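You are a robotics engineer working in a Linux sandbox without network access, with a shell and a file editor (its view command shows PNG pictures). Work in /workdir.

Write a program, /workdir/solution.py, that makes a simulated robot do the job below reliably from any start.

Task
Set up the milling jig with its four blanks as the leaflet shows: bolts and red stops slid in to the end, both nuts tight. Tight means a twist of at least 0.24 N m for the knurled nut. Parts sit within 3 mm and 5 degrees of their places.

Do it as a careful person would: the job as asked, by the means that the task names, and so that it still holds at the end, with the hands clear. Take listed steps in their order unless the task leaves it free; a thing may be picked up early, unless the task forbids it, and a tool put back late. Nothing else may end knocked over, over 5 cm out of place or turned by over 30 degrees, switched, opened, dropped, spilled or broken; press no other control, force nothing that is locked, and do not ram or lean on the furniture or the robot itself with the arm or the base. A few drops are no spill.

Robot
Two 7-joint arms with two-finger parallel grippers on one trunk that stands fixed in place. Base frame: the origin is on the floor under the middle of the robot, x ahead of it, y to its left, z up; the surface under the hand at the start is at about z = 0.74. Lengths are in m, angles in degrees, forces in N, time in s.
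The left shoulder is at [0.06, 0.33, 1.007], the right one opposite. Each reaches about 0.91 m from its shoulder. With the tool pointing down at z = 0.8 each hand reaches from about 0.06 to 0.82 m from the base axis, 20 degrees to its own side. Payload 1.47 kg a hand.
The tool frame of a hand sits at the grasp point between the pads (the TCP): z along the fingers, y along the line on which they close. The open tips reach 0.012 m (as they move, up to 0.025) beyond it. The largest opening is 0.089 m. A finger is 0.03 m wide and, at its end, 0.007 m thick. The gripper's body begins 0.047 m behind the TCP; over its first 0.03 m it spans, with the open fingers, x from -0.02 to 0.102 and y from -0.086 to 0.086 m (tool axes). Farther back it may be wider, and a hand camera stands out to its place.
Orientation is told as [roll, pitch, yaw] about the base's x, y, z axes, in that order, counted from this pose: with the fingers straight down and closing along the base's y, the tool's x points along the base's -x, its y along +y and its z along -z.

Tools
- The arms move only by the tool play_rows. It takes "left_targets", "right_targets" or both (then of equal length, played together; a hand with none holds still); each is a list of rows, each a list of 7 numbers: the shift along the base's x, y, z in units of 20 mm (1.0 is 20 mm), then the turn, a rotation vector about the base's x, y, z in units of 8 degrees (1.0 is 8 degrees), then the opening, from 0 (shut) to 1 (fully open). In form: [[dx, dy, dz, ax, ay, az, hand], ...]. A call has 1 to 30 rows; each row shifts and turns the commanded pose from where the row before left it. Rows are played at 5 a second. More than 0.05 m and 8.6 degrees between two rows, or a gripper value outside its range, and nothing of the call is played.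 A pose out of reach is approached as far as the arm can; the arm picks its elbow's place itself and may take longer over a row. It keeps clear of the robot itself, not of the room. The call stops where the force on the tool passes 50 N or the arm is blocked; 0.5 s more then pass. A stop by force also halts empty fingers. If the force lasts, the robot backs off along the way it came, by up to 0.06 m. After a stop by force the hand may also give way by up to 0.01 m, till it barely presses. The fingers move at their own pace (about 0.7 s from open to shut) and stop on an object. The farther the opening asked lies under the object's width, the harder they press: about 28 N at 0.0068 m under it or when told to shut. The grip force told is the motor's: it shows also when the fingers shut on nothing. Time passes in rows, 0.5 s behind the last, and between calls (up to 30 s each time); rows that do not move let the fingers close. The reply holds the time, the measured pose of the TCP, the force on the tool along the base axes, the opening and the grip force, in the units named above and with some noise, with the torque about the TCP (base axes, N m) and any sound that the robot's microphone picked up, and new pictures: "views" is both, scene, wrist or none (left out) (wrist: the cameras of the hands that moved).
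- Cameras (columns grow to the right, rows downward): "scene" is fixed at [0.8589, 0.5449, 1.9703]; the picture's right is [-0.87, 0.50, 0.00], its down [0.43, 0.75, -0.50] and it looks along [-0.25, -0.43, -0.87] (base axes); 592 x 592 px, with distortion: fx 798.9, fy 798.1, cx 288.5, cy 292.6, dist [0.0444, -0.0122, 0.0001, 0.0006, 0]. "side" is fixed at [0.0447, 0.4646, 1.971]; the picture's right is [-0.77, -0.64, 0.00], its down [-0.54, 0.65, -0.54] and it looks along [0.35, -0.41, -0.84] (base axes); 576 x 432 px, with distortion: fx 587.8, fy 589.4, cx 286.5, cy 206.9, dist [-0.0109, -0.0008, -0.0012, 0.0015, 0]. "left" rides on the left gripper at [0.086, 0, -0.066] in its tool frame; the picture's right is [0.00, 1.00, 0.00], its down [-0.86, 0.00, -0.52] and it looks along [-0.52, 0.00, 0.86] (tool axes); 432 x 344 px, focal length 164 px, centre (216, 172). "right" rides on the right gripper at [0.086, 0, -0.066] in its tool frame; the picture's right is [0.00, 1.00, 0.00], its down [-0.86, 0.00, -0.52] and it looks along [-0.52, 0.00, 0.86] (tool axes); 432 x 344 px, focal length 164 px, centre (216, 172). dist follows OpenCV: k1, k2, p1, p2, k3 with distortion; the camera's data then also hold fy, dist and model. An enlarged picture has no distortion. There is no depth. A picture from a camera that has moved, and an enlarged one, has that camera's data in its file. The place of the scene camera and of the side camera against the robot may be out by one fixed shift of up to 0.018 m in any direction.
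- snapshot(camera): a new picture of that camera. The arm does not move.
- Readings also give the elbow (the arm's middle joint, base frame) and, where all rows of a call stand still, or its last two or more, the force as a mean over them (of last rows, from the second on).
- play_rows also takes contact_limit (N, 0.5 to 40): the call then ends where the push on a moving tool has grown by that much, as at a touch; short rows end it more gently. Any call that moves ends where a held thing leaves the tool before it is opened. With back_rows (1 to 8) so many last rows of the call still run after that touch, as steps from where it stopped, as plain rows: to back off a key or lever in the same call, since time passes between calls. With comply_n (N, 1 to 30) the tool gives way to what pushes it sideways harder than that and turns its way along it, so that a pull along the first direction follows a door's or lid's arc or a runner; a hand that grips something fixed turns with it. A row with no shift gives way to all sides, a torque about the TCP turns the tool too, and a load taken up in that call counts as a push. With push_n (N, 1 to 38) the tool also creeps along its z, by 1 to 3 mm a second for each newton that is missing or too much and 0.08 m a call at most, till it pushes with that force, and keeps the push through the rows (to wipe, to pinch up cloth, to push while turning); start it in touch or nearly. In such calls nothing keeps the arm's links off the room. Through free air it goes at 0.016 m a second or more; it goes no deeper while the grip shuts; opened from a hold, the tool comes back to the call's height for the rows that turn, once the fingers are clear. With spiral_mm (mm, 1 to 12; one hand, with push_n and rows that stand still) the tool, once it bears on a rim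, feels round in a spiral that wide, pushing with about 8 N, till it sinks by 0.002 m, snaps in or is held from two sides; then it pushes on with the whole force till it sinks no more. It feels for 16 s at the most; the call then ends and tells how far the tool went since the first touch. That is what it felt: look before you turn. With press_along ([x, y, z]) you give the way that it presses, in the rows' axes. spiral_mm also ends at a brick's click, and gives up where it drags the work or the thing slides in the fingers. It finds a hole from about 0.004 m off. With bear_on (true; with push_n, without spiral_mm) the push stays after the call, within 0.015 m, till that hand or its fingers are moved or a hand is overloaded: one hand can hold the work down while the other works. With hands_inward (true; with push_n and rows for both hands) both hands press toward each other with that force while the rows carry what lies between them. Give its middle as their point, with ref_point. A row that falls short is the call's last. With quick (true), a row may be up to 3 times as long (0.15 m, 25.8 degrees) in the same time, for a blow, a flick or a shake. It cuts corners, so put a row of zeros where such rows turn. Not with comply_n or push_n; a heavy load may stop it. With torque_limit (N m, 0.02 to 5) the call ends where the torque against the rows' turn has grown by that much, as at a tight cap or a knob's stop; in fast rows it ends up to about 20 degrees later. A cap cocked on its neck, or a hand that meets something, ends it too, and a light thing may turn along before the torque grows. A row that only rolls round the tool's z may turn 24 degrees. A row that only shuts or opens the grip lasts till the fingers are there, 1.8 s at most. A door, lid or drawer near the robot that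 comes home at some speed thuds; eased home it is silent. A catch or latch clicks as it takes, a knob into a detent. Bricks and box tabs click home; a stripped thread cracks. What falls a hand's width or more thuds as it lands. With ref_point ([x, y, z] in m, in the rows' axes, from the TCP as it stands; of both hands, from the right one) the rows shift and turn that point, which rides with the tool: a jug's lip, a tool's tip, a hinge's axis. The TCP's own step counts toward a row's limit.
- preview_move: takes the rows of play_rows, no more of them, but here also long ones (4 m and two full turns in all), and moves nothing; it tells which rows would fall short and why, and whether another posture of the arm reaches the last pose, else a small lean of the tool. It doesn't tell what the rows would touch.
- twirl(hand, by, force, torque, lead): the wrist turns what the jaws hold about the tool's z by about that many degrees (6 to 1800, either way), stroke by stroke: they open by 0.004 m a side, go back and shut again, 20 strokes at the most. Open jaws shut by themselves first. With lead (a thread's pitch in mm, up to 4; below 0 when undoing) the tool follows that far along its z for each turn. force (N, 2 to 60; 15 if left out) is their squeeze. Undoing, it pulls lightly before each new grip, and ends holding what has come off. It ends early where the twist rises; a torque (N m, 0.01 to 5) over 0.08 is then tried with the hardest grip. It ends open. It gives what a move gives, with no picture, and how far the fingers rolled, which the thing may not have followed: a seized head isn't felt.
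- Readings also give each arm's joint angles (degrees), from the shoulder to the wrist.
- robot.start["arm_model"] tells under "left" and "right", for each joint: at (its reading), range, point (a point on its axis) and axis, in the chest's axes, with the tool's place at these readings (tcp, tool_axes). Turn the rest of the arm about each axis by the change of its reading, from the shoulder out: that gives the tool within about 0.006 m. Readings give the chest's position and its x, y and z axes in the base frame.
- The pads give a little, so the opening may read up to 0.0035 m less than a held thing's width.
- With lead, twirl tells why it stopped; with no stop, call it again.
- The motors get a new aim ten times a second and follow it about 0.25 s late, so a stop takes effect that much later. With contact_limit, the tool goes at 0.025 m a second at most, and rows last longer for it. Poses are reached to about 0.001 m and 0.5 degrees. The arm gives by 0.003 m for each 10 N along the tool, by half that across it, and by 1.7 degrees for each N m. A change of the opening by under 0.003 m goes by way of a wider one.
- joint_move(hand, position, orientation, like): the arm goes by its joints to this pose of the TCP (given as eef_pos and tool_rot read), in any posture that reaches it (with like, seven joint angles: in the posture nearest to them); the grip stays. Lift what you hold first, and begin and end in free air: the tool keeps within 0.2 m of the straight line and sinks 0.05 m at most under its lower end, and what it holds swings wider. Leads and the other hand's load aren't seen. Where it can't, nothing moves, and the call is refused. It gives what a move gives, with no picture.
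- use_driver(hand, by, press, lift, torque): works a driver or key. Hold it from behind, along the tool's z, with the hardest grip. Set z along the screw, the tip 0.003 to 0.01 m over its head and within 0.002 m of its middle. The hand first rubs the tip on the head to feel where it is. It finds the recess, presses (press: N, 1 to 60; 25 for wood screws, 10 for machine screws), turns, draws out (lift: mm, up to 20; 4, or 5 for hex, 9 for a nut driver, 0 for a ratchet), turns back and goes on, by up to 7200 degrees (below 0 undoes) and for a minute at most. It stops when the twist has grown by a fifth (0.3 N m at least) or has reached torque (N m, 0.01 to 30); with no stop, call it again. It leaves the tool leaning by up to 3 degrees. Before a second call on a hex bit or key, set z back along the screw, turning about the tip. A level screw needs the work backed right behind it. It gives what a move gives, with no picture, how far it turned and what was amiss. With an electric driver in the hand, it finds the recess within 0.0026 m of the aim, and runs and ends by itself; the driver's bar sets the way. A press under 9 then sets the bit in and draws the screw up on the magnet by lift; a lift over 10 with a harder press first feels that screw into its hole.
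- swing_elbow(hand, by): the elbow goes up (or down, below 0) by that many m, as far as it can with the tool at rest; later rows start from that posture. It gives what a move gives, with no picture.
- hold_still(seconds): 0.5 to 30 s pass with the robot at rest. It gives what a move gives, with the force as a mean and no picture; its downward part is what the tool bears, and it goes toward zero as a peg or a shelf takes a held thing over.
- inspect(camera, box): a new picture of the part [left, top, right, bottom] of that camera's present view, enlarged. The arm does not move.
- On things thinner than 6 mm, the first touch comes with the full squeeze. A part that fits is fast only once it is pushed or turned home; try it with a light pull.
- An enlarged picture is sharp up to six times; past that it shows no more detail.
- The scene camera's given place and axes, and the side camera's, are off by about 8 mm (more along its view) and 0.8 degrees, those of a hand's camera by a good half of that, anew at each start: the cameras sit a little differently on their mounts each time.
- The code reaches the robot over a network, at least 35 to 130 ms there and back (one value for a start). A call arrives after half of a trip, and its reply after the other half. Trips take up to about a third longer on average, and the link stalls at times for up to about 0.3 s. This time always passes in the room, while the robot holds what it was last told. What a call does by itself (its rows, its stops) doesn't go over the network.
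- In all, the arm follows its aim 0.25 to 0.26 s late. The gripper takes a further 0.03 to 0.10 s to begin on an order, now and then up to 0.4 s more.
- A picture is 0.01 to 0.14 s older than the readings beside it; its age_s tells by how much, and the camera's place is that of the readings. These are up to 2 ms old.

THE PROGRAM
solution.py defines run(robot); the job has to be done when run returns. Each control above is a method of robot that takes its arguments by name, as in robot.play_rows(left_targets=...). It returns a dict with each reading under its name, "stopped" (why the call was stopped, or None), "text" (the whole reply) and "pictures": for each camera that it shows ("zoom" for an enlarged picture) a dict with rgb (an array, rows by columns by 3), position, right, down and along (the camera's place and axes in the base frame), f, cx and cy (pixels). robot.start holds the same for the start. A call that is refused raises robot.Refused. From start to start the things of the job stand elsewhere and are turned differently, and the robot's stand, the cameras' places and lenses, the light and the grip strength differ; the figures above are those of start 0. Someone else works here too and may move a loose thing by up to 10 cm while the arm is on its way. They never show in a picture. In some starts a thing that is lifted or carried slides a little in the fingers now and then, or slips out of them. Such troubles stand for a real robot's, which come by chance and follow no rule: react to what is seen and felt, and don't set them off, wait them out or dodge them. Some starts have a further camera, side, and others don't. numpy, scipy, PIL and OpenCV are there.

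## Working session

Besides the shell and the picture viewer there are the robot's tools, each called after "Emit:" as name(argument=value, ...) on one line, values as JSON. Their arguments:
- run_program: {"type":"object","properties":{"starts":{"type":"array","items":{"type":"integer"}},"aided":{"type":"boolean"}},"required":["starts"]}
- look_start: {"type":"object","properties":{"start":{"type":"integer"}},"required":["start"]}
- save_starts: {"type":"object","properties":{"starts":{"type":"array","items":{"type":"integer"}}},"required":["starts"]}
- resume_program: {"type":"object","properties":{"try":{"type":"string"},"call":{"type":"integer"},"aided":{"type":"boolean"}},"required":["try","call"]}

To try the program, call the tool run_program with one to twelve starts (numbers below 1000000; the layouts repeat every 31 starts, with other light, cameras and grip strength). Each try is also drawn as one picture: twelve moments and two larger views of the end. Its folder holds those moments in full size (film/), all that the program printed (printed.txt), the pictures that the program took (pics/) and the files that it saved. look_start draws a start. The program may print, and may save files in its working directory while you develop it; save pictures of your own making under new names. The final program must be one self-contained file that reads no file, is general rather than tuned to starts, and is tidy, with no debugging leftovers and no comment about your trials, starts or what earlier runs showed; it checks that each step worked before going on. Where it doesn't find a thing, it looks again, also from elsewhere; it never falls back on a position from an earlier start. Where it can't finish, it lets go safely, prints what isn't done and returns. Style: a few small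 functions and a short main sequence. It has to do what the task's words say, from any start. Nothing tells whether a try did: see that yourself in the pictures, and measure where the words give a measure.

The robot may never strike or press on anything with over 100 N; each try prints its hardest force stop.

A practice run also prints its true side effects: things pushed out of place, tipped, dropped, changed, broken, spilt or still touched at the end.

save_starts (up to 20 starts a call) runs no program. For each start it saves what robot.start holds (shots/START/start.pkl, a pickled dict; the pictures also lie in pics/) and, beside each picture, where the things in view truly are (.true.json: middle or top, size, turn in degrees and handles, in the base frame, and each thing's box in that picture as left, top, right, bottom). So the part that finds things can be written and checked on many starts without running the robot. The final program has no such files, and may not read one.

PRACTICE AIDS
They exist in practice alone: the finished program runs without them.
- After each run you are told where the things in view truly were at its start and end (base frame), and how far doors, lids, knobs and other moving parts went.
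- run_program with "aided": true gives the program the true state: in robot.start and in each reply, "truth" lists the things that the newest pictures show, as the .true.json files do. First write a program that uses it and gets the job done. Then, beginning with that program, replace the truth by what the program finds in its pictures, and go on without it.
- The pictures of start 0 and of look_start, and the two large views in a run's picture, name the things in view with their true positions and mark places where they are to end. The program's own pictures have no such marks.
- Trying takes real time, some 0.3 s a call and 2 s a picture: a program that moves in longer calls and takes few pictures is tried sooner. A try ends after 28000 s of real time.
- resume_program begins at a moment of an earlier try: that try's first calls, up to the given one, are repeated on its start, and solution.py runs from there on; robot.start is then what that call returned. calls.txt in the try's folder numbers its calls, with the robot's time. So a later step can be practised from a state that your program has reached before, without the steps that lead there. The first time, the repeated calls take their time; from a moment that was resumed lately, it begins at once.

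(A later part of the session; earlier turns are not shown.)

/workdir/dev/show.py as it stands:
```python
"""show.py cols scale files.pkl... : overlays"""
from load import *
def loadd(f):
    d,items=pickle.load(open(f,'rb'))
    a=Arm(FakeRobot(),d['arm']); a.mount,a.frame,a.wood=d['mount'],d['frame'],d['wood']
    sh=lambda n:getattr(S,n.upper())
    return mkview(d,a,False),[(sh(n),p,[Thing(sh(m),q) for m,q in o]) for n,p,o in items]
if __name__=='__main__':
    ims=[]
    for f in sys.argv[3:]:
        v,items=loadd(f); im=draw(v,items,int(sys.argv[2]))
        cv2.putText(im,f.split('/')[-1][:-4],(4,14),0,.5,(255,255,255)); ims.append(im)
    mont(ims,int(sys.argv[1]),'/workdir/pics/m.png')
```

Emit:
run_program(starts=[47,48,49,50,51,131,132,133,134,135,136,137])

```text
start 47: the program ran to its end; ended at 1467 s after 584 calls; force stops 0; side effects: none; picture: runs/029_start47/film.png
truly, at the start (base frame, m): bronze liner middle [0.534, 0.03, 0.757], turned -39.0 degrees; flanged blank middle [0.441, 0.372, 0.771], turned 5.0 degrees; bronze liner middle [0.448, 0.245, 0.757], turned 96.0 degrees; flanged blank middle [0.896, 0.293, 0.771], turned -149.0 degrees; bronze liner middle [0.803, 0.055, 0.757], turned 50.0 degrees; flanged blank middle [0.633, 0.27, 0.771], turned 22.0 degrees; bronze liner middle [0.532, 0.121, 0.757], turned 7.0 degrees; flanged blank middle [0.63, 0.514, 0.771], turned -167.0 degrees; slot bolt middle [0.76, -0.216, 0.79], turned -96.0 degrees; slot stop middle [0.597, -0.204, 0.76], turned -109.0 degrees; bridge clamp middle [0.756, -0.449, 0.747], turned -124.0 degrees; thick washer middle [0.81, -0.044, 0.744], turned 49.0 degrees; slot bolt middle [0.754, -0.287, 0.79], turned -106.0 degrees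; slot stop middle [0.651, -0.269, 0.76], turned -94.0 degrees; bridge clamp middle [0.642, -0.431, 0.747], turned 44.0 degrees; thick washer middle [0.51, -0.035, 0.744], turned 144.0 degrees
truly, at the end (base frame, m): bronze liner middle [0.69, -0.134, 0.777], turned -28.0 degrees; flanged blank middle [0.69, -0.134, 0.791], turned -25.0 degrees; bronze liner middle [0.69, 0.044, 0.777], turned 76.0 degrees; flanged blank middle [0.691, 0.135, 0.791], turned -170.0 degrees; bronze liner middle [0.691, 0.136, 0.777], turned 45.0 degrees; flanged blank middle [0.69, 0.044, 0.791], turned 152.0 degrees; bronze liner middle [0.691, -0.045, 0.777], turned -14.0 degrees; flanged blank middle [0.692, -0.045, 0.791], turned 143.0 degrees; slot bolt middle [0.689, -0.09, 0.811], turned -94.0 degrees; slot stop middle [0.653, 0.09, 0.78], turned -90.0 degrees; bridge clamp middle [0.69, 0.09, 0.829], turned -90.0 degrees; thick washer middle [0.69, -0.089, 0.84], turned 49.0 degrees; slot bolt middle [0.69, 0.09, 0.811], turned -93.0 degrees; slot stop middle [0.652, -0.089, 0.78], turned -90.0 degrees; bridge clamp middle [0.69, -0.089, 0.829], turned 89.0 degrees; thick washer middle [0.69, 0.09, 0.84], turned 163.0 degrees
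Trouble: a liner is no longer where it was
The jig is set up.

start 48: the program ran to its end; ended at 1525 s after 552 calls; force stops 0; side effects: none; picture: runs/029_start48/film.png
truly, at the start (base frame, m): bronze liner middle [0.382, 0.339, 0.757], turned 31.0 degrees; flanged blank middle [0.554, 0.215, 0.771], turned 57.0 degrees; bronze liner middle [0.659, 0.457, 0.757], turned 80.0 degrees; flanged blank middle [0.459, 0.174, 0.771], turned -16.0 degrees; bronze liner middle [0.54, 0.488, 0.757], turned 12.0 degrees; flanged blank middle [0.571, 0.388, 0.771], turned -10.0 degrees; bronze liner middle [0.497, 0.297, 0.757], turned 90.0 degrees; flanged blank middle [0.66, 0.351, 0.771], turned -64.0 degrees; slot bolt middle [0.744, -0.109, 0.79], turned -68.0 degrees; slot stop middle [0.72, -0.215, 0.76], turned -11.0 degrees; bridge clamp middle [0.566, -0.251, 0.747], turned -118.0 degrees; thick washer middle [0.436, 0.077, 0.744], turned -84.0 degrees; slot bolt middle [0.665, -0.222, 0.79], turned -88.0 degrees; slot stop middle [0.718, -0.29, 0.76], turned -51.0 degrees; bridge clamp middle [0.871, -0.21, 0.747], turned -62.0 degrees; thick washer middle [0.619, -0.431, 0.744], turned -174.0 degrees
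truly, at the end (base frame, m): bronze liner middle [0.59, 0.135, 0.777], turned 21.0 degrees; flanged blank middle [0.591, 0.135, 0.791], turned 47.0 degrees; bronze liner middle [0.59, -0.135, 0.777], turned 21.0 degrees; flanged blank middle [0.59, -0.135, 0.791], turned -36.0 degrees; bronze liner middle [0.59, 0.045, 0.777], turned -35.0 degrees; flanged blank middle [0.59, 0.045, 0.791], turned -50.0 degrees; bronze liner middle [0.59, -0.046, 0.777], turned 47.0 degrees; flanged blank middle [0.59, -0.046, 0.791], turned -105.0 degrees; slot bolt middle [0.59, -0.09, 0.811], turned -93.0 degrees; slot stop middle [0.553, 0.09, 0.78], turned -90.0 degrees; bridge clamp middle [0.59, 0.09, 0.829], turned -90.0 degrees; thick washer middle [0.59, -0.09, 0.84], turned -105.0 degrees; slot bolt middle [0.59, 0.09, 0.811], turned -91.0 degrees; slot stop middle [0.553, -0.09, 0.78], turned -91.0 degrees; bridge clamp middle [0.59, -0.09, 0.829], turned -91.0 degrees; thick washer middle [0.59, 0.09, 0.84], turned -116.0 degrees
Trouble: a liner is no longer where it was
The jig is set up.

start 49: the program ran to its end; ended at 1513 s after 593 calls; force stops 0; side effects: none; picture: runs/029_start49/film.png
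truly, at the start (base frame, m): bronze liner middle [0.407, 0.189, 0.757], turned -159.0 degrees; flanged blank middle [0.641, 0.219, 0.771], turned -35.0 degrees; bronze liner middle [0.551, 0.24, 0.757], turned -175.0 degrees; flanged blank middle [0.728, -0.044, 0.771], turned 70.0 degrees; bronze liner middle [0.627, 0.311, 0.757], turned -79.0 degrees; flanged blank middle [0.708, 0.116, 0.771], turned -5.0 degrees; bronze liner middle [0.735, 0.434, 0.757], turned 17.0 degrees; flanged blank middle [0.425, -0.015, 0.771], turned 179.0 degrees; slot bolt middle [0.79, -0.301, 0.79], turned -119.0 degrees; slot stop middle [0.73, -0.212, 0.76], turned -69.0 degrees; bridge clamp middle [0.648, -0.494, 0.747], turned 56.0 degrees; thick washer middle [0.454, -0.114, 0.744], turned -72.0 degrees; slot bolt middle [0.638, -0.271, 0.79], turned -87.0 degrees; slot stop middle [0.54, -0.34, 0.76], turned -102.0 degrees; bridge clamp middle [0.821, -0.427, 0.747], turned 144.0 degrees; thick washer middle [0.79, -0.121, 0.744], turned -78.0 degrees
truly, at the end (base frame, m): bronze liner middle [0.641, -0.185, 0.777], turned -175.0 degrees; flanged blank middle [0.64, 0.085, 0.791], turned -49.0 degrees; bronze liner middle [0.64, -0.095, 0.777], turned 155.0 degrees; flanged blank middle [0.641, -0.095, 0.791], turned 50.0 degrees; bronze liner middle [0.64, 0.085, 0.777], turned -26.0 degrees; flanged blank middle [0.641, -0.005, 0.791], turned -25.0 degrees; bronze liner middle [0.64, -0.005, 0.777], turned -25.0 degrees; flanged blank middle [0.641, -0.184, 0.791], turned 169.0 degrees; slot bolt middle [0.64, -0.14, 0.811], turned -92.0 degrees; slot stop middle [0.603, -0.139, 0.78], turned -90.0 degrees; bridge clamp middle [0.638, 0.041, 0.829], turned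 90.0 degrees; thick washer middle [0.638, 0.041, 0.84], turned -72.0 degrees; slot bolt middle [0.638, 0.041, 0.811], turned -93.0 degrees; slot stop middle [0.602, 0.04, 0.78], turned -91.0 degrees; bridge clamp middle [0.64, -0.14, 0.829], turned 90.0 degrees; thick washer middle [0.64, -0.14, 0.84], turned -91.0 degrees
Trouble: a blank slipped out of the left hand
Trouble: a clamp slipped out of the right hand
Trouble: a nut slipped out of the right hand
The jig is set up.

start 50: the program ran to its end; ended at 1322 s after 522 calls; force stops 0; side effects: none; picture: runs/029_start50/film.png
truly, at the start (base frame, m): bronze liner middle [0.405, -0.182, 0.757], turned -109.0 degrees; flanged blank middle [0.578, 0.228, 0.771], turned -4.0 degrees; bronze liner middle [0.509, 0.233, 0.757], turned 89.0 degrees; flanged blank middle [0.309, 0.129, 0.771], turned 31.0 degrees; bronze liner middle [0.404, 0.286, 0.757], turned -128.0 degrees; flanged blank middle [0.607, 0.012, 0.771], turned 53.0 degrees; bronze liner middle [0.632, 0.35, 0.757], turned -129.0 degrees; flanged blank middle [0.597, 0.101, 0.771], turned -2.0 degrees; slot bolt middle [0.648, -0.197, 0.79], turned -90.0 degrees; slot stop middle [0.715, -0.237, 0.76], turned -117.0 degrees; bridge clamp middle [0.403, -0.303, 0.747], turned -22.0 degrees; thick washer middle [0.757, -0.292, 0.744], turned -20.0 degrees; slot bolt middle [0.602, -0.394, 0.79], turned -110.0 degrees; slot stop middle [0.572, -0.329, 0.76], turned 55.0 degrees; bridge clamp middle [0.639, -0.46, 0.747], turned 20.0 degrees; thick washer middle [0.492, -0.338, 0.744], turned 68.0 degrees
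truly, at the end (base frame, m): bronze liner middle [0.54, -0.235, 0.777], turned -88.0 degrees; flanged blank middle [0.54, -0.055, 0.791], turned -34.0 degrees; bronze liner middle [0.54, 0.034, 0.777], turned 70.0 degrees; flanged blank middle [0.54, -0.145, 0.791], turned 2.0 degrees; bronze liner middle [0.54, -0.055, 0.777], turned -167.0 degrees; flanged blank middle [0.54, -0.236, 0.791], turned 63.0 degrees; bronze liner middle [0.54, -0.145, 0.777], turned -178.0 degrees; flanged blank middle [0.54, 0.034, 0.791], turned -12.0 degrees; slot bolt middle [0.539, -0.01, 0.811], turned -94.0 degrees; slot stop middle [0.502, -0.01, 0.78], turned -90.0 degrees; bridge clamp middle [0.54, -0.191, 0.829], turned -90.0 degrees; thick washer middle [0.539, -0.191, 0.84], turned -11.0 degrees; slot bolt middle [0.54, -0.19, 0.811], turned -89.0 degrees; slot stop middle [0.503, -0.19, 0.78], turned -89.0 degrees; bridge clamp middle [0.54, -0.01, 0.829], turned 90.0 degrees; thick washer middle [0.54, -0.009, 0.84], turned 97.0 degrees
The jig is set up.

start 51: the program ran to its end; ended at 1729 s after 776 calls; force stops 0; side effects: none; picture: runs/029_start51/film.png
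truly, at the start (base frame, m): bronze liner middle [0.323, 0.418, 0.757], turned -12.0 degrees; flanged blank middle [0.397, 0.086, 0.771], turned -164.0 degrees; bronze liner middle [0.669, 0.168, 0.757], turned 122.0 degrees; flanged blank middle [0.486, 0.354, 0.771], turned -47.0 degrees; bronze liner middle [0.619, 0.32, 0.757], turned -52.0 degrees; flanged blank middle [0.625, -0.014, 0.771], turned -19.0 degrees; bronze liner middle [0.664, 0.474, 0.757], turned 61.0 degrees; flanged blank middle [0.755, 0.383, 0.771], turned -70.0 degrees; slot bolt middle [0.638, -0.154, 0.79], turned -124.0 degrees; slot stop middle [0.48, -0.188, 0.76], turned -105.0 degrees; bridge clamp middle [0.567, -0.358, 0.747], turned -87.0 degrees; thick washer middle [0.626, 0.083, 0.744], turned 98.0 degrees; slot bolt middle [0.694, -0.257, 0.79], turned -83.0 degrees; slot stop middle [0.565, -0.183, 0.76], turned -79.0 degrees; bridge clamp middle [0.36, -0.133, 0.747], turned 26.0 degrees; thick washer middle [0.604, -0.25, 0.744], turned -159.0 degrees
truly, at the end (base frame, m): bronze liner middle [0.541, -0.085, 0.777], turned -73.0 degrees; flanged blank middle [0.54, 0.094, 0.791], turned -164.0 degrees; bronze liner middle [0.54, 0.094, 0.777], turned 102.0 degrees; flanged blank middle [0.541, 0.005, 0.791], turned -86.0 degrees; bronze liner middle [0.54, 0.005, 0.777], turned -92.0 degrees; flanged blank middle [0.541, -0.085, 0.791], turned -30.0 degrees; bronze liner middle [0.54, 0.185, 0.777], turned 25.0 degrees; flanged blank middle [0.54, 0.185, 0.791], turned -93.0 degrees; slot bolt middle [0.539, 0.14, 0.811], turned -93.0 degrees; slot stop middle [0.502, 0.14, 0.78], turned -91.0 degrees; bridge clamp middle [0.54, -0.04, 0.829], turned -90.0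 degrees; thick washer middle [0.539, -0.039, 0.84], turned 67.0 degrees; slot bolt middle [0.54, -0.04, 0.811], turned -93.0 degrees; slot stop middle [0.503, -0.04, 0.78], turned -90.0 degrees; bridge clamp middle [0.538, 0.141, 0.829], turned 90.0 degrees; thick washer middle [0.538, 0.14, 0.84], turned -119.0 degrees
Trouble: a liner is no longer where it was
Trouble: a blank slipped out of the left hand
Trouble: a blank slipped out of the left hand
Trouble: something lies where a blank was to be set down
Trouble: a blank slipped out of the left hand
Trouble: the right hand met something on the way to a blank
Trouble: the left hand met something on the way to a blank
Trouble: the left hand missed a blank
Trouble: the right hand met something on the way to a blank
Trouble: the left hand met something on the way to a blank
Trouble: a blank isn't where it was set down
The jig is set up.

start 131: the program ran to its end; ended at 1535 s after 615 calls; force stops 0; side effects: none; picture: runs/029_start131/film.png
truly, at the start (base frame, m): bronze liner middle [0.48, 0.398, 0.757], turned -76.0 degrees; flanged blank middle [0.75, 0.436, 0.771], turned 107.0 degrees; bronze liner middle [0.599, 0.346, 0.757], turned -3.0 degrees; flanged blank middle [0.485, 0.214, 0.771], turned 52.0 degrees; bronze liner middle [0.871, 0.313, 0.757], turned -82.0 degrees; flanged blank middle [0.726, 0.22, 0.771], turned -4.0 degrees; bronze liner middle [0.8, 0.284, 0.757], turned 172.0 degrees; flanged blank middle [0.377, 0.435, 0.771], turned 96.0 degrees; slot bolt middle [0.739, -0.129, 0.79], turned -121.0 degrees; slot stop middle [0.736, -0.078, 0.76], turned -119.0 degrees; bridge clamp middle [0.741, -0.414, 0.747], turned -25.0 degrees; thick washer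 middle [0.732, 0.014, 0.744], turned 130.0 degrees; slot bolt middle [0.679, -0.271, 0.79], turned -84.0 degrees; slot stop middle [0.624, -0.252, 0.76], turned -105.0 degrees; bridge clamp middle [0.828, -0.261, 0.747], turned 166.0 degrees; thick washer middle [0.479, -0.173, 0.744], turned 25.0 degrees
truly, at the end (base frame, m): bronze liner middle [0.64, 0.005, 0.777], turned -117.0 degrees; flanged blank middle [0.64, 0.184, 0.791], turned 78.0 degrees; bronze liner middle [0.64, -0.085, 0.777], turned -43.0 degrees; flanged blank middle [0.641, -0.085, 0.791], turned 21.0 degrees; bronze liner middle [0.64, 0.184, 0.777], turned -102.0 degrees; flanged blank middle [0.641, 0.095, 0.791], turned -25.0 degrees; bronze liner middle [0.64, 0.095, 0.777], turned 142.0 degrees; flanged blank middle [0.641, 0.005, 0.791], turned 46.0 degrees; slot bolt middle [0.639, 0.14, 0.811], turned -92.0 degrees; slot stop middle [0.604, -0.039, 0.78], turned -90.0 degrees; bridge clamp middle [0.639, 0.14, 0.829], turned -90.0 degrees; thick washer middle [0.64, -0.041, 0.84], turned 126.0 degrees; slot bolt middle [0.64, -0.04, 0.811], turned -91.0 degrees; slot stop middle [0.603, 0.14, 0.78], turned -90.0 degrees; bridge clamp middle [0.64, -0.04, 0.829], turned -90.0 degrees; thick washer middle [0.639, 0.14, 0.84], turned 46.0 degrees
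Trouble: a blank is no longer where it was
The jig is set up.

start 132: the program ran to its end; ended at 1430 s after 536 calls; force stops 0; side effects: none; picture: runs/029_start132/film.png
truly, at the start (base frame, m): bronze liner middle [0.347, 0.244, 0.757], turned 74.0 degrees; flanged blank middle [0.656, 0.009, 0.771], turned -171.0 degrees; bronze liner middle [0.389, 0.132, 0.757], turned 116.0 degrees; flanged blank middle [0.803, 0.386, 0.771], turned -78.0 degrees; bronze liner middle [0.45, 0.357, 0.757], turned 86.0 degrees; flanged blank middle [0.538, 0.281, 0.771], turned -8.0 degrees; bronze liner middle [0.505, 0.547, 0.757], turned 7.0 degrees; flanged blank middle [0.656, 0.465, 0.771], turned -54.0 degrees; slot bolt middle [0.688, -0.154, 0.79], turned -103.0 degrees; slot stop middle [0.667, -0.065, 0.76], turned 113.0 degrees; bridge clamp middle [0.606, -0.39, 0.747], turned 82.0 degrees; thick washer middle [0.629, -0.156, 0.744], turned 91.0 degrees; slot bolt middle [0.548, -0.275, 0.79], turned -120.0 degrees; slot stop middle [0.585, -0.226, 0.76], turned -66.0 degrees; bridge clamp middle [0.368, -0.406, 0.747], turned 110.0 degrees; thick washer middle [0.616, -0.283, 0.744], turned 121.0 degrees
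truly, at the end (base frame, m): bronze liner middle [0.591, 0.184, 0.777], turned 74.0 degrees; flanged blank middle [0.59, -0.086, 0.791], turned 179.0 degrees; bronze liner middle [0.59, -0.085, 0.777], turned 105.0 degrees; flanged blank middle [0.591, 0.184, 0.791], turned -98.0 degrees; bronze liner middle [0.59, 0.005, 0.777], turned -144.0 degrees; flanged blank middle [0.591, 0.095, 0.791], turned -28.0 degrees; bronze liner middle [0.59, 0.095, 0.777], turned -43.0 degrees; flanged blank middle [0.59, 0.004, 0.791], turned -104.0 degrees; slot bolt middle [0.59, -0.04, 0.811], turned -92.0 degrees; slot stop middle [0.553, 0.14, 0.78], turned -90.0 degrees; bridge clamp middle [0.589, 0.141, 0.829], turned 90.0 degrees; thick washer middle [0.59, -0.04, 0.84], turned 99.0 degrees; slot stop middle [0.553, -0.039, 0.78], turned -90.0 degrees; bridge clamp middle [0.59, -0.04, 0.829], turned 90.0 degrees; thick washer middle [0.589, 0.141, 0.84], turned 160.0 degrees; setting pin middle [0.55, 0.05, 0.785], turned 117.0 degrees
The jig is set up.

start 133: the program ran to its end; ended at 1702 s after 707 calls; force stops 0; side effects: none; picture: runs/029_start133/film.png
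truly, at the start (base frame, m): bronze liner middle [0.441, 0.221, 0.757], turned 64.0 degrees; flanged blank middle [0.605, 0.305, 0.771], turned -4.0 degrees; bronze liner middle [0.679, 0.318, 0.757], turned -82.0 degrees; flanged blank middle [0.639, 0.419, 0.771], turned -101.0 degrees; bronze liner middle [0.838, 0.352, 0.757], turned 25.0 degrees; flanged blank middle [0.689, 0.2, 0.771], turned -73.0 degrees; bronze liner middle [0.552, 0.512, 0.757], turned -1.0 degrees; flanged blank middle [0.387, 0.351, 0.771], turned -77.0 degrees; slot bolt middle [0.585, -0.115, 0.79], turned -60.0 degrees; slot stop middle [0.725, 0.067, 0.76], turned 138.0 degrees; bridge clamp middle [0.428, -0.429, 0.747], turned -154.0 degrees; thick washer middle [0.415, -0.025, 0.744], turned -178.0 degrees; slot bolt middle [0.658, -0.207, 0.79], turned -95.0 degrees; slot stop middle [0.547, -0.202, 0.76], turned -84.0 degrees; bridge clamp middle [0.803, -0.227, 0.747], turned -66.0 degrees; thick washer middle [0.478, -0.163, 0.744], turned -2.0 degrees
truly, at the end (base frame, m): bronze liner middle [0.59, -0.035, 0.777], turned 47.0 degrees; flanged blank middle [0.591, 0.236, 0.791], turned -83.0 degrees; bronze liner middle [0.59, 0.145, 0.777], turned -101.0 degrees; flanged blank middle [0.589, 0.055, 0.791], turned -141.0 degrees; bronze liner middle [0.591, 0.236, 0.777], turned 15.0 degrees; flanged blank middle [0.59, 0.145, 0.791], turned -83.0 degrees; bronze liner middle [0.589, 0.055, 0.777], turned -50.0 degrees; flanged blank middle [0.59, -0.034, 0.791], turned -117.0 degrees; slot bolt middle [0.589, 0.19, 0.811], turned -92.0 degrees; slot stop middle [0.553, 0.011, 0.78], turned -90.0 degrees; bridge clamp middle [0.589, 0.19, 0.829], turned -90.0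 degrees; thick washer middle [0.588, 0.19, 0.84], turned -157.0 degrees; slot bolt middle [0.589, 0.01, 0.811], turned -93.0 degrees; slot stop middle [0.552, 0.19, 0.78], turned -91.0 degrees; bridge clamp middle [0.59, 0.01, 0.829], turned -90.0 degrees; thick washer middle [0.589, 0.01, 0.84], turned 20.0 degrees
Trouble: a pin slipped out of the right hand
Trouble: a pin slipped out of the right hand
Trouble: a liner slipped out of the left hand
Trouble: a blank slipped out of the left hand
The jig is set up.

start 134: the program ran to its end; ended at 1411 s after 540 calls; force stops 0; side effects: none; picture: runs/029_start134/film.png
truly, at the start (base frame, m): bronze liner middle [0.69, 0.273, 0.757], turned -79.0 degrees; flanged blank middle [0.447, 0.152, 0.771], turned 118.0 degrees; bronze liner middle [0.697, 0.033, 0.757], turned -81.0 degrees; flanged blank middle [0.583, 0.212, 0.771], turned 67.0 degrees; bronze liner middle [0.471, 0.431, 0.757], turned 89.0 degrees; flanged blank middle [0.702, 0.506, 0.771], turned -178.0 degrees; bronze liner middle [0.664, 0.363, 0.757], turned -62.0 degrees; flanged blank middle [0.565, 0.408, 0.771], turned 53.0 degrees; slot bolt middle [0.695, -0.239, 0.79], turned -109.0 degrees; slot stop middle [0.578, -0.23, 0.76], turned -93.0 degrees; bridge clamp middle [0.502, -0.242, 0.747], turned 73.0 degrees; thick washer middle [0.422, -0.041, 0.744], turned -77.0 degrees; slot bolt middle [0.687, -0.165, 0.79], turned -63.0 degrees; slot stop middle [0.658, -0.314, 0.76], turned -117.0 degrees; bridge clamp middle [0.394, -0.128, 0.747], turned 86.0 degrees; thick washer middle [0.474, -0.066, 0.744], turned -21.0 degrees
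truly, at the end (base frame, m): bronze liner middle [0.59, 0.045, 0.777], turned -109.0 degrees; flanged blank middle [0.592, -0.135, 0.791], turned 97.0 degrees; bronze liner middle [0.59, 0.135, 0.777], turned -80.0 degrees; flanged blank middle [0.59, 0.135, 0.791], turned 58.0 degrees; bronze liner middle [0.59, -0.044, 0.777], turned 39.0 degrees; flanged blank middle [0.59, -0.044, 0.791], turned 132.0 degrees; bronze liner middle [0.591, -0.135, 0.777], turned -104.0 degrees; flanged blank middle [0.59, 0.045, 0.791], turned 13.0 degrees; slot bolt middle [0.59, 0.09, 0.811], turned -94.0 degrees; slot stop middle [0.553, -0.089, 0.78], turned -90.0 degrees; bridge clamp middle [0.59, -0.09, 0.829], turned 90.0 degrees; thick washer middle [0.59, 0.091, 0.84], turned -71.0 degrees; slot bolt middle [0.59, -0.09, 0.811], turned -94.0 degrees; slot stop middle [0.553, 0.091, 0.78], turned -90.0 degrees; bridge clamp middle [0.59, 0.09, 0.829], turned 90.0 degrees; thick washer middle [0.59, -0.09, 0.84], turned -32.0 degrees
The jig is set up.

start 135: the program ran to its end; ended at 1467 s after 606 calls; force stops 0; side effects: none; picture: runs/029_start135/film.png
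truly, at the start (base frame, m): bronze liner middle [0.321, 0.048, 0.757], turned 58.0 degrees; flanged blank middle [0.517, 0.198, 0.771], turned 29.0 degrees; bronze liner middle [0.273, 0.324, 0.757], turned 43.0 degrees; flanged blank middle [0.554, 0.294, 0.771], turned -149.0 degrees; bronze liner middle [0.739, 0.322, 0.757], turned -75.0 degrees; flanged blank middle [0.633, 0.001, 0.771], turned -4.0 degrees; bronze liner middle [0.465, 0.317, 0.757], turned 77.0 degrees; flanged blank middle [0.613, 0.086, 0.771], turned -165.0 degrees; slot bolt middle [0.572, -0.289, 0.79], turned -118.0 degrees; slot stop middle [0.663, -0.122, 0.76], turned -86.0 degrees; bridge clamp middle [0.433, -0.445, 0.747], turned 168.0 degrees; thick washer middle [0.623, -0.455, 0.744], turned -32.0 degrees; slot bolt middle [0.643, -0.279, 0.79], turned -61.0 degrees; slot stop middle [0.611, -0.208, 0.76], turned -106.0 degrees; bridge clamp middle [0.45, -0.365, 0.747], turned -176.0 degrees; thick washer middle [0.531, -0.448, 0.744], turned 82.0 degrees
truly, at the end (base frame, m): bronze liner middle [0.541, -0.184, 0.777], turned 47.0 degrees; flanged blank middle [0.541, -0.005, 0.791], turned 10.0 degrees; bronze liner middle [0.54, 0.085, 0.777], turned 86.0 degrees; flanged blank middle [0.539, 0.085, 0.791], turned -180.0 degrees; bronze liner middle [0.54, -0.005, 0.777], turned -126.0 degrees; flanged blank middle [0.541, -0.184, 0.791], turned -4.0 degrees; bronze liner middle [0.54, -0.095, 0.777], turned 37.0 degrees; flanged blank middle [0.541, -0.096, 0.791], turned 175.0 degrees; slot bolt middle [0.54, 0.04, 0.811], turned -90.0 degrees; slot stop middle [0.504, 0.04, 0.78], turned -90.0 degrees; bridge clamp middle [0.54, -0.14, 0.829], turned -90.0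 degrees; thick washer middle [0.54, 0.04, 0.84], turned 18.0 degrees; slot bolt middle [0.54, -0.14, 0.811], turned -92.0 degrees; slot stop middle [0.503, -0.14, 0.78], turned -90.0 degrees; bridge clamp middle [0.54, 0.04, 0.829], turned -90.0 degrees; thick washer middle [0.54, -0.141, 0.84], turned 112.0 degrees
Trouble: a bolt slipped out of the right hand
Trouble: a bolt slipped out of the right hand
Trouble: a stop has slid in the fingers
The jig is set up.

start 136: the program ran to its end; ended at 1439 s after 571 calls; force stops 0; side effects: none; picture: runs/029_start136/film.png
truly, at the start (base frame, m): bronze liner middle [0.337, 0.011, 0.757], turned 100.0 degrees; flanged blank middle [0.612, 0.116, 0.771], turned 17.0 degrees; bronze liner middle [0.412, -0.026, 0.757], turned 13.0 degrees; flanged blank middle [0.645, 0.229, 0.771], turned 93.0 degrees; bronze liner middle [0.461, 0.362, 0.757], turned 41.0 degrees; flanged blank middle [0.5, 0.171, 0.771], turned -101.0 degrees; bronze liner middle [0.538, 0.363, 0.757], turned 0.0 degrees; flanged blank middle [0.622, -0.064, 0.771], turned 12.0 degrees; slot bolt middle [0.6, -0.386, 0.79], turned -85.0 degrees; slot stop middle [0.629, -0.241, 0.76], turned -129.0 degrees; bridge clamp middle [0.713, -0.359, 0.747], turned 21.0 degrees; thick washer middle [0.646, -0.142, 0.744], turned -53.0 degrees; slot bolt middle [0.54, -0.362, 0.79], turned -120.0 degrees; slot stop middle [0.57, -0.441, 0.76], turned -119.0 degrees; bridge clamp middle [0.71, -0.536, 0.747], turned -6.0 degrees; thick washer middle [0.396, -0.271, 0.744], turned 144.0 degrees
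truly, at the end (base frame, m): bronze liner middle [0.54, -0.285, 0.777], turned 93.0 degrees; flanged blank middle [0.541, -0.105, 0.791], turned -3.0 degrees; bronze liner middle [0.54, -0.195, 0.777], turned 7.0 degrees; flanged blank middle [0.541, -0.015, 0.791], turned 63.0 degrees; bronze liner middle [0.54, -0.105, 0.777], turned -8.0 degrees; flanged blank middle [0.541, -0.196, 0.791], turned -88.0 degrees; bronze liner middle [0.54, -0.015, 0.777], turned -35.0 degrees; flanged blank middle [0.541, -0.285, 0.791], turned 22.0 degrees; slot bolt middle [0.54, -0.06, 0.811], turned -91.0 degrees; slot stop middle [0.503, -0.239, 0.78], turned -90.0 degrees; bridge clamp middle [0.54, -0.06, 0.829], turned 90.0 degrees; thick washer middle [0.54, -0.239, 0.84], turned -58.0 degrees; slot bolt middle [0.54, -0.24, 0.811], turned -94.0 degrees; slot stop middle [0.504, -0.059, 0.78], turned -90.0 degrees; bridge clamp middle [0.54, -0.239, 0.829], turned 90.0 degrees; setting pin middle [0.5, -0.15, 0.785], turned -83.0 degrees
Trouble: a liner is no longer where it was
Trouble: a blank slipped out of the right hand
The jig is set up.

start 137: the program ran to its end; ended at 338 s after 187 calls; force stops 0; side effects: none; picture: runs/029_start137/film.png
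truly, at the start (base frame, m): bronze liner middle [0.384, 0.167, 0.757], turned -108.0 degrees; flanged blank middle [0.59, 0.443, 0.771], turned 109.0 degrees; bronze liner middle [0.481, 0.254, 0.757], turned 100.0 degrees; flanged blank middle [0.574, 0.261, 0.771], turned -103.0 degrees; bronze liner middle [0.38, 0.401, 0.757], turned 143.0 degrees; flanged blank middle [0.611, 0.113, 0.771], turned -142.0 degrees; bronze liner middle [0.491, 0.455, 0.757], turned -151.0 degrees; flanged blank middle [0.748, 0.296, 0.771], turned 46.0 degrees; slot bolt middle [0.733, -0.225, 0.79], turned -92.0 degrees; slot stop middle [0.609, -0.237, 0.76], turned -47.0 degrees; bridge clamp middle [0.308, -0.295, 0.747], turned -177.0 degrees; thick washer middle [0.409, -0.306, 0.744], turned 115.0 degrees; slot bolt middle [0.626, -0.344, 0.79], turned -60.0 degrees; slot stop middle [0.487, -0.261, 0.76], turned -109.0 degrees; bridge clamp middle [0.508, -0.53, 0.747], turned -115.0 degrees; thick washer middle [0.474, -0.426, 0.744], turned -135.0 degrees
truly, at the end (base frame, m): bronze liner middle [0.384, 0.167, 0.757], turned -108.0 degrees; flanged blank middle [0.59, 0.443, 0.771], turned 109.0 degrees; bronze liner middle [0.481, 0.254, 0.757], turned 100.0 degrees; flanged blank middle [0.574, 0.261, 0.771], turned -103.0 degrees; bronze liner middle [0.38, 0.401, 0.757], turned 143.0 degrees; flanged blank middle [0.611, 0.113, 0.771], turned -142.0 degrees; bronze liner middle [0.491, 0.455, 0.757], turned -151.0 degrees; flanged blank middle [0.748, 0.296, 0.771], turned 46.0 degrees; slot bolt middle [0.54, -0.14, 0.81], turned -90.0 degrees; slot stop middle [0.504, -0.14, 0.78], turned -90.0 degrees; bridge clamp middle [0.308, -0.295, 0.747],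 turned -177.0 degrees; thick washer middle [0.409, -0.306, 0.744], turned 115.0 degrees; slot bolt middle [0.54, 0.04, 0.81], turned -90.0 degrees; slot stop middle [0.504, 0.04, 0.78], turned -90.0 degrees; bridge clamp middle [0.508, -0.53, 0.747], turned -115.0 degrees; thick washer middle [0.474, -0.426, 0.744], turned -135.0 degrees
Trouble: a pin slipped out of the right hand
Trouble: no pin stands ready
Trouble: no pin stands ready
Trouble: no pin stands ready
Trouble: no pin stands ready
Not done, as no pin stands ready. Still to be mounted: pin, liner, liner, liner, liner, blank, blank, blank, blank, clamp, clamp, washer, washer, nut, nut.
```

```bash
cd /workdir && for d in runs/029_start*; do echo -n "$d: "; awk '/PLAN.*nut/{f=1} f' $d/log.txt | grep -E "measure stop|rolled|'by': -120|PLAN" | sed -E "s/.*measure stop \[ *([-0-9.]+) .*/S\1/; s/.*rolled: ([-0-9]+).*/r\1/; s/.*'by': -120.*(TIGHT)?$/UNDO/; s/.*PLAN.*/|/" | cut -c1-6 | tr '\n' ' '; echo; done; python dev/brief.py 029_start137 | tail -40 | cut -c1-200
```

```text
runs/029_start131: | | r400 r1070 r724 r11 S-2.08 UNDO r-120 r184 r22 S-0.51 | r400 r1070 r738 r2 S-0.89 UNDO r-120 r106 r1 S0.461 S0.430 
runs/029_start132: | r400 r1090 r681 r1 S-0.60 UNDO r-120 r114 r1 S-1.07 | r400 r1080 r713 r1 S-1.67 UNDO r-120 r84 r1 S-0.13 
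runs/029_start133: | | r400 r1090 r734 r1 S-2.47 S-1.80 UNDO r-120 r115 r1 S-0.80 | r400 r1070 r738 r1 S-1.05 UNDO r-120 r106 r2 S-0.75 
runs/029_start134: | r400 r1070 r754 r17 S-1.30 UNDO r-120 r106 r10 S-0.81 | r400 r1060 r729 r1 S-1.07 UNDO r-120 r112 r1 S-0.39 
runs/029_start135: | r400 r1070 r714 r1 S-0.73 UNDO r-120 r84 r1 S0.046 | r400 r1060 r728 r1 S-0.8 UNDO r-120 r112 r1 S-0.46 
runs/029_start136: | r400 r1060 r729 r11 S-1.18 UNDO r-120 r88 r0 S-0.06 | r400 r1060 r754 r1 S-1.15 UNDO r-120 r113 r17 S-0.91 
runs/029_start137: 
runs/029_start47: | | r400 r1070 r754 r1 S-0.89 UNDO r-120 r84 r0 S-0.26 | | r400 r1070 r714 r1 S-0.52 UNDO r-120 r106 r2 S-1.05 S-0.69 
runs/029_start48: | r400 r1070 r714 r2 S-0.95 UNDO r-120 r84 r21 S-0.28 | r400 r1060 r729 r2 S-0.99 UNDO r-120 r704 r120 r120 r2 S-0.35 
runs/029_start49: | | r400 r1060 r754 r2 S-2.97 S-1.91 UNDO r-120 r225 r59 S-1.54 S-1.48 S-1.27 | r400 r1070 r738 r1 S-0.98 UNDO r-120 r174 r120 r1 S0.130 
runs/029_start50: | r400 r1060 r728 r1 S-0.67 UNDO r-120 r87 r1 S-0.98 | r400 r1060 r728 r2 S-1.28 UNDO r-120 r87 r1 S-0.02 
runs/029_start51: | r400 r1060 r754 r2 S-3.11 S-3.00 S-2.71 UNDO r-120 r113 r1 S-1.10 | r400 r1060 r728 r1 S-1.14 UNDO r-120 r112 r1 S-0.98 S-0.43 
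== 029_start137
  65    !! missing []
  65 bolt   r r7.0 L0 w10 s0 |m -0.6,-0.2 0d q0.73 |h -0.5,-0.1,0.0 0,-0,0 q0.61/0.61/0.45 j0.3 q0.81 apr 0.0,0.1,-1.5 sli -0.4,0.1,-0.4 |m -0.5,-0.6 -4d q0.69
 110 bolt   r r7.0 L0 w10 s0 |m 0.8,1.1 -0d q0.70 |h -0.5,0.2,0.0 1,-0,-0 q0.65/0.64/0.57 j0.1 q0.91 apr -0.0,-0.2,-2.0 sli -72.7,-0.4,-1.8 sli -72.6,-1.0,-1.6 sli 1.0,1.3,-2.0 |m -0.3,-0.1 -8d q0.60
 157 stop   r r7.0 L0 w16 s0 ASIDE |m -0.0,0.3 -0d q0.65 |h -0.5,-0.7,0.0 0,0,-0 q0.53/0.46/0.41 set -0.4,0.3,-1.1
 188    !! recognise stop [ 0.3707 -0.0482  0.7599] 0 -0.4328 [0.6184 0.2492 0.1986 0.1836 0.2049 0.2235]
 188    !! found stop [ 0.3707 -0.0482] 0
 188 stop   r r7.0 L0 w11 s0 |m -0.7,-0.3 0d q0.70 |h 0.0,-0.8,0.0 0,0,0 q0.47/0.41/0.35 j0.9 q0.85 apr 0.0,-0.1,1.4 sli -0.4,-1.0,1.5 |m -1.2,-0.0 1d q0.60
 224 stop   r r6.9 L0 w16 s0 ASIDE |m -0.2,0.5 -0d q0.67 |h -1.2,-0.4,5.4 0,-0,0 q0.35/0.55/0.48 set -0.1,0.5,-3.2
 257    !! recognise stop [ 0.3702 -0.0903  0.7599] 0 -0.5816 [0.6023 0.2391 0.2314 0.1706 0.2201 0.2571]
 257    !! found stop [ 0.3702 -0.0903] 0
 257 stop   r r7.0 L0 w11 s0 |m -0.5,-0.6 -0d q0.68 |h -0.4,-0.2,0.0 0,0,-0 q0.45/0.43/0.35 j0.5 q0.83 apr -0.1,-0.0,1.3 sli 0.4,-0.6,1.3 |m -0.1,-1.6 -2d q0.65
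 289 pin    r r7.0 L12 w16 s0 |m -1.2,-0.4 0d q0.73
 311    !! . play_rows {'right_targets': 18} [ 757.3 -265.   940. ] [-150.2   12.5    0.2] F [ 0.7 -0.4  2.6] M [ 0.02  0.05 -0.01] o 0.0001 j [ -1  40   7  68   1  61 -26] stopped in row 8 (right han
 311    !! TROUBLE a pin slipped out of the right hand
 322    !! recognise pin [ 0.7709 -0.2314  0.7479] 90 115.9 [0.07192 0.7029]
 322    !! found pin [ 0.7816 -0.2535] 90
 322    !! missing []
 327    !! TROUBLE no pin stands ready
 329    !! missing []
 330    !! TROUBLE no pin stands ready
 331    !! missing []
 332    !! TROUBLE no pin stands ready
 334    !! missing []
 335    !! TROUBLE no pin stands ready
      
end   338  268   29 
```

View /workdir/runs/029_start137/film.png

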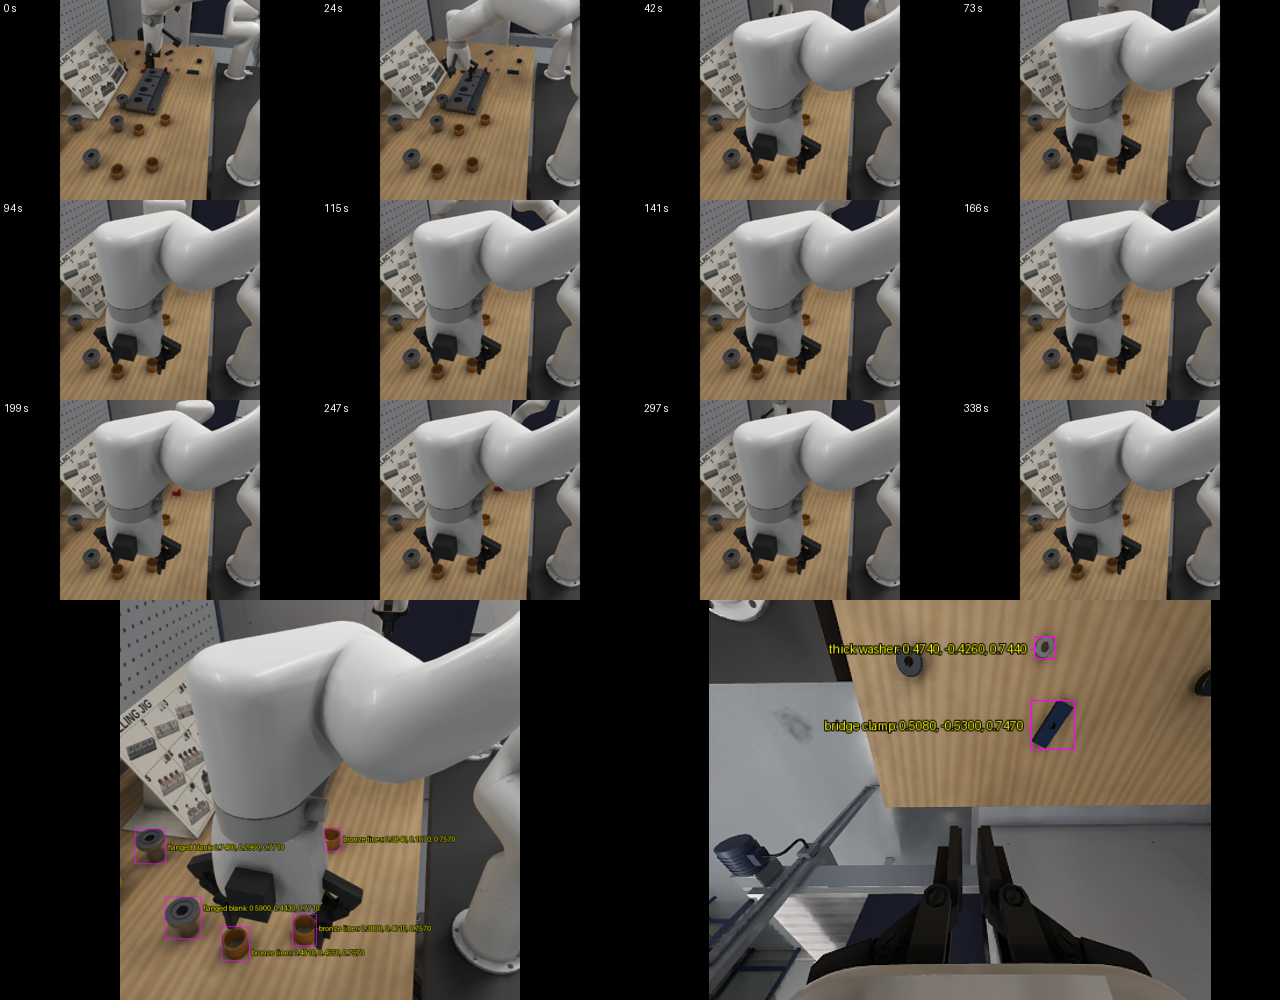

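```bash
cd /workdir/dev && ls ../runs/029_start137/ | grep -E "slip|recognise_pin|state" | tail -8 && python show.py 3 1 ../runs/029_start137/d*_slip.pkl ../runs/029_start137/d*recognise_pin.pkl; cat t22.py; cat t9.py | head -70; grep -n "leaflet" ../runs/029_start137/log.txt
```

```text
state_00188.1.pkl
state_00223.6.pkl
state_00257.1.pkl
state_00288.6.pkl
state_00321.8.pkl
state_00328.9.pkl
state_00331.4.pkl
state_00334.1.pkl
"""recovery plans for the dead ends of the chaos run"""
from show import *
from t9 import from_state
import re,os
for r in sys.argv[1:]:
    D=f'/workdir/runs/{r}'; b=from_state(sorted(glob.glob(D+'/state*'))[-1])
    cache=f'/workdir/dev/lost_{r}.pkl'
    if not os.path.exists(cache):
        lost=[np.array(m.split(),float) for m in re.findall(r'=== LOST \w+ \w+ \[([^\]]*)\]',open(D+'/log.txt').read())]
        F=[f for f in sorted(glob.glob(D+'/d*_lost_*.pkl')) if 'wide' not in f]; out=[]
        for k,c in enumerate(lost):
            V=[loadd(f)[0] for f in F[3*k:3*k+3]]; shape=getattr(S,F[3*k].split('_')[-1][:-4].upper())
            if b.missing(shape): out.append((shape.name,locate_anyhow(V,shape,c,b.things())))
        pickle.dump(out,open(cache,'wb'))
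    b.loose+=[Thing(getattr(S,n.upper()),p) for n,p in pickle.load(open(cache,'rb'))]
    for k in range(7):
        T=[p for p in b.loose if p.toppled]
        for part in T:
            t=time.time(); p=plan_recovery(b,part)
            print(r,part.shape.name,apply(inv(b.jig),part.middle).round(3),'tilt %.0f'%tilt(part.pose),'->',p and (describe(p),'at',apply(p.grasp,[0,0,tip_depth(p.width)]).round(3),'tilt %.0f'%tilt(p.seat.pose),'lean %.0f'%tilt(p.seat.pose@p.grasp@DOWN)),'%.0fs'%(time.time()-t),flush=True)
            if p:
                p.part.pose=p.seat.pose@at(yaw=p.turn)
                if 0<tilt(p.part.pose)<p.part.shape.settles+1: p.part.pose=at(*p.part.middle[:2],TABLE)
                break
        else: break
from load import *
import os
def simulate(b,verbose=True):
    n=0;worst=1;t0=time.time()
    for seat in seats(b.jig)[len(b.mounted):]:
        for k in range(6):
            t=time.time()
            try: p=next_plan(b,seat)
            except Trouble as e: print('TROUBLE',e); return None
            n+=1
            worst=min(worst,p.room)
            if verbose or p.room<.003: print(describe(p),'' if p.seat is seat else 'ASIDE','%.1fs'%(time.time()-t))
            p.part.pose=p.seat.pose@at(yaw=p.turn)
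            if p.seat is seat: b.loose.remove(p.part); b.mounted.append(seat); break
        else: print('LOOP'); return
    print('moves',n,'worst %.1f'%(worst*1000),'time %.0f'%(time.time()-t0)); return worst
def from_state(f):
    b=Bench(FakeRobot()); b.jig,F,L,M,A=pickle.load(open(f,'rb'))
    b.furniture,b.loose,b.mounted=([Thing(getattr(S,n.upper()),p) for n,p in X] for X in(F,L,M))
    return b
if __name__=='__main__':
  for f in sys.argv[1:]:
    if 'state' in f: b=from_state(f)
    else:
      b=Bench(FakeRobot()); b.jig,F,L=pickle.load(open(f,'rb'))
      b.furniture,b.loose=([Thing(getattr(S,n.upper()),p) for n,p in X] for X in(F,L))
    simulate(b)
66:   65   47    4 leaflet [0.7009 0.0118] [ 4.2825 30.      0.    ] 0.6526
```

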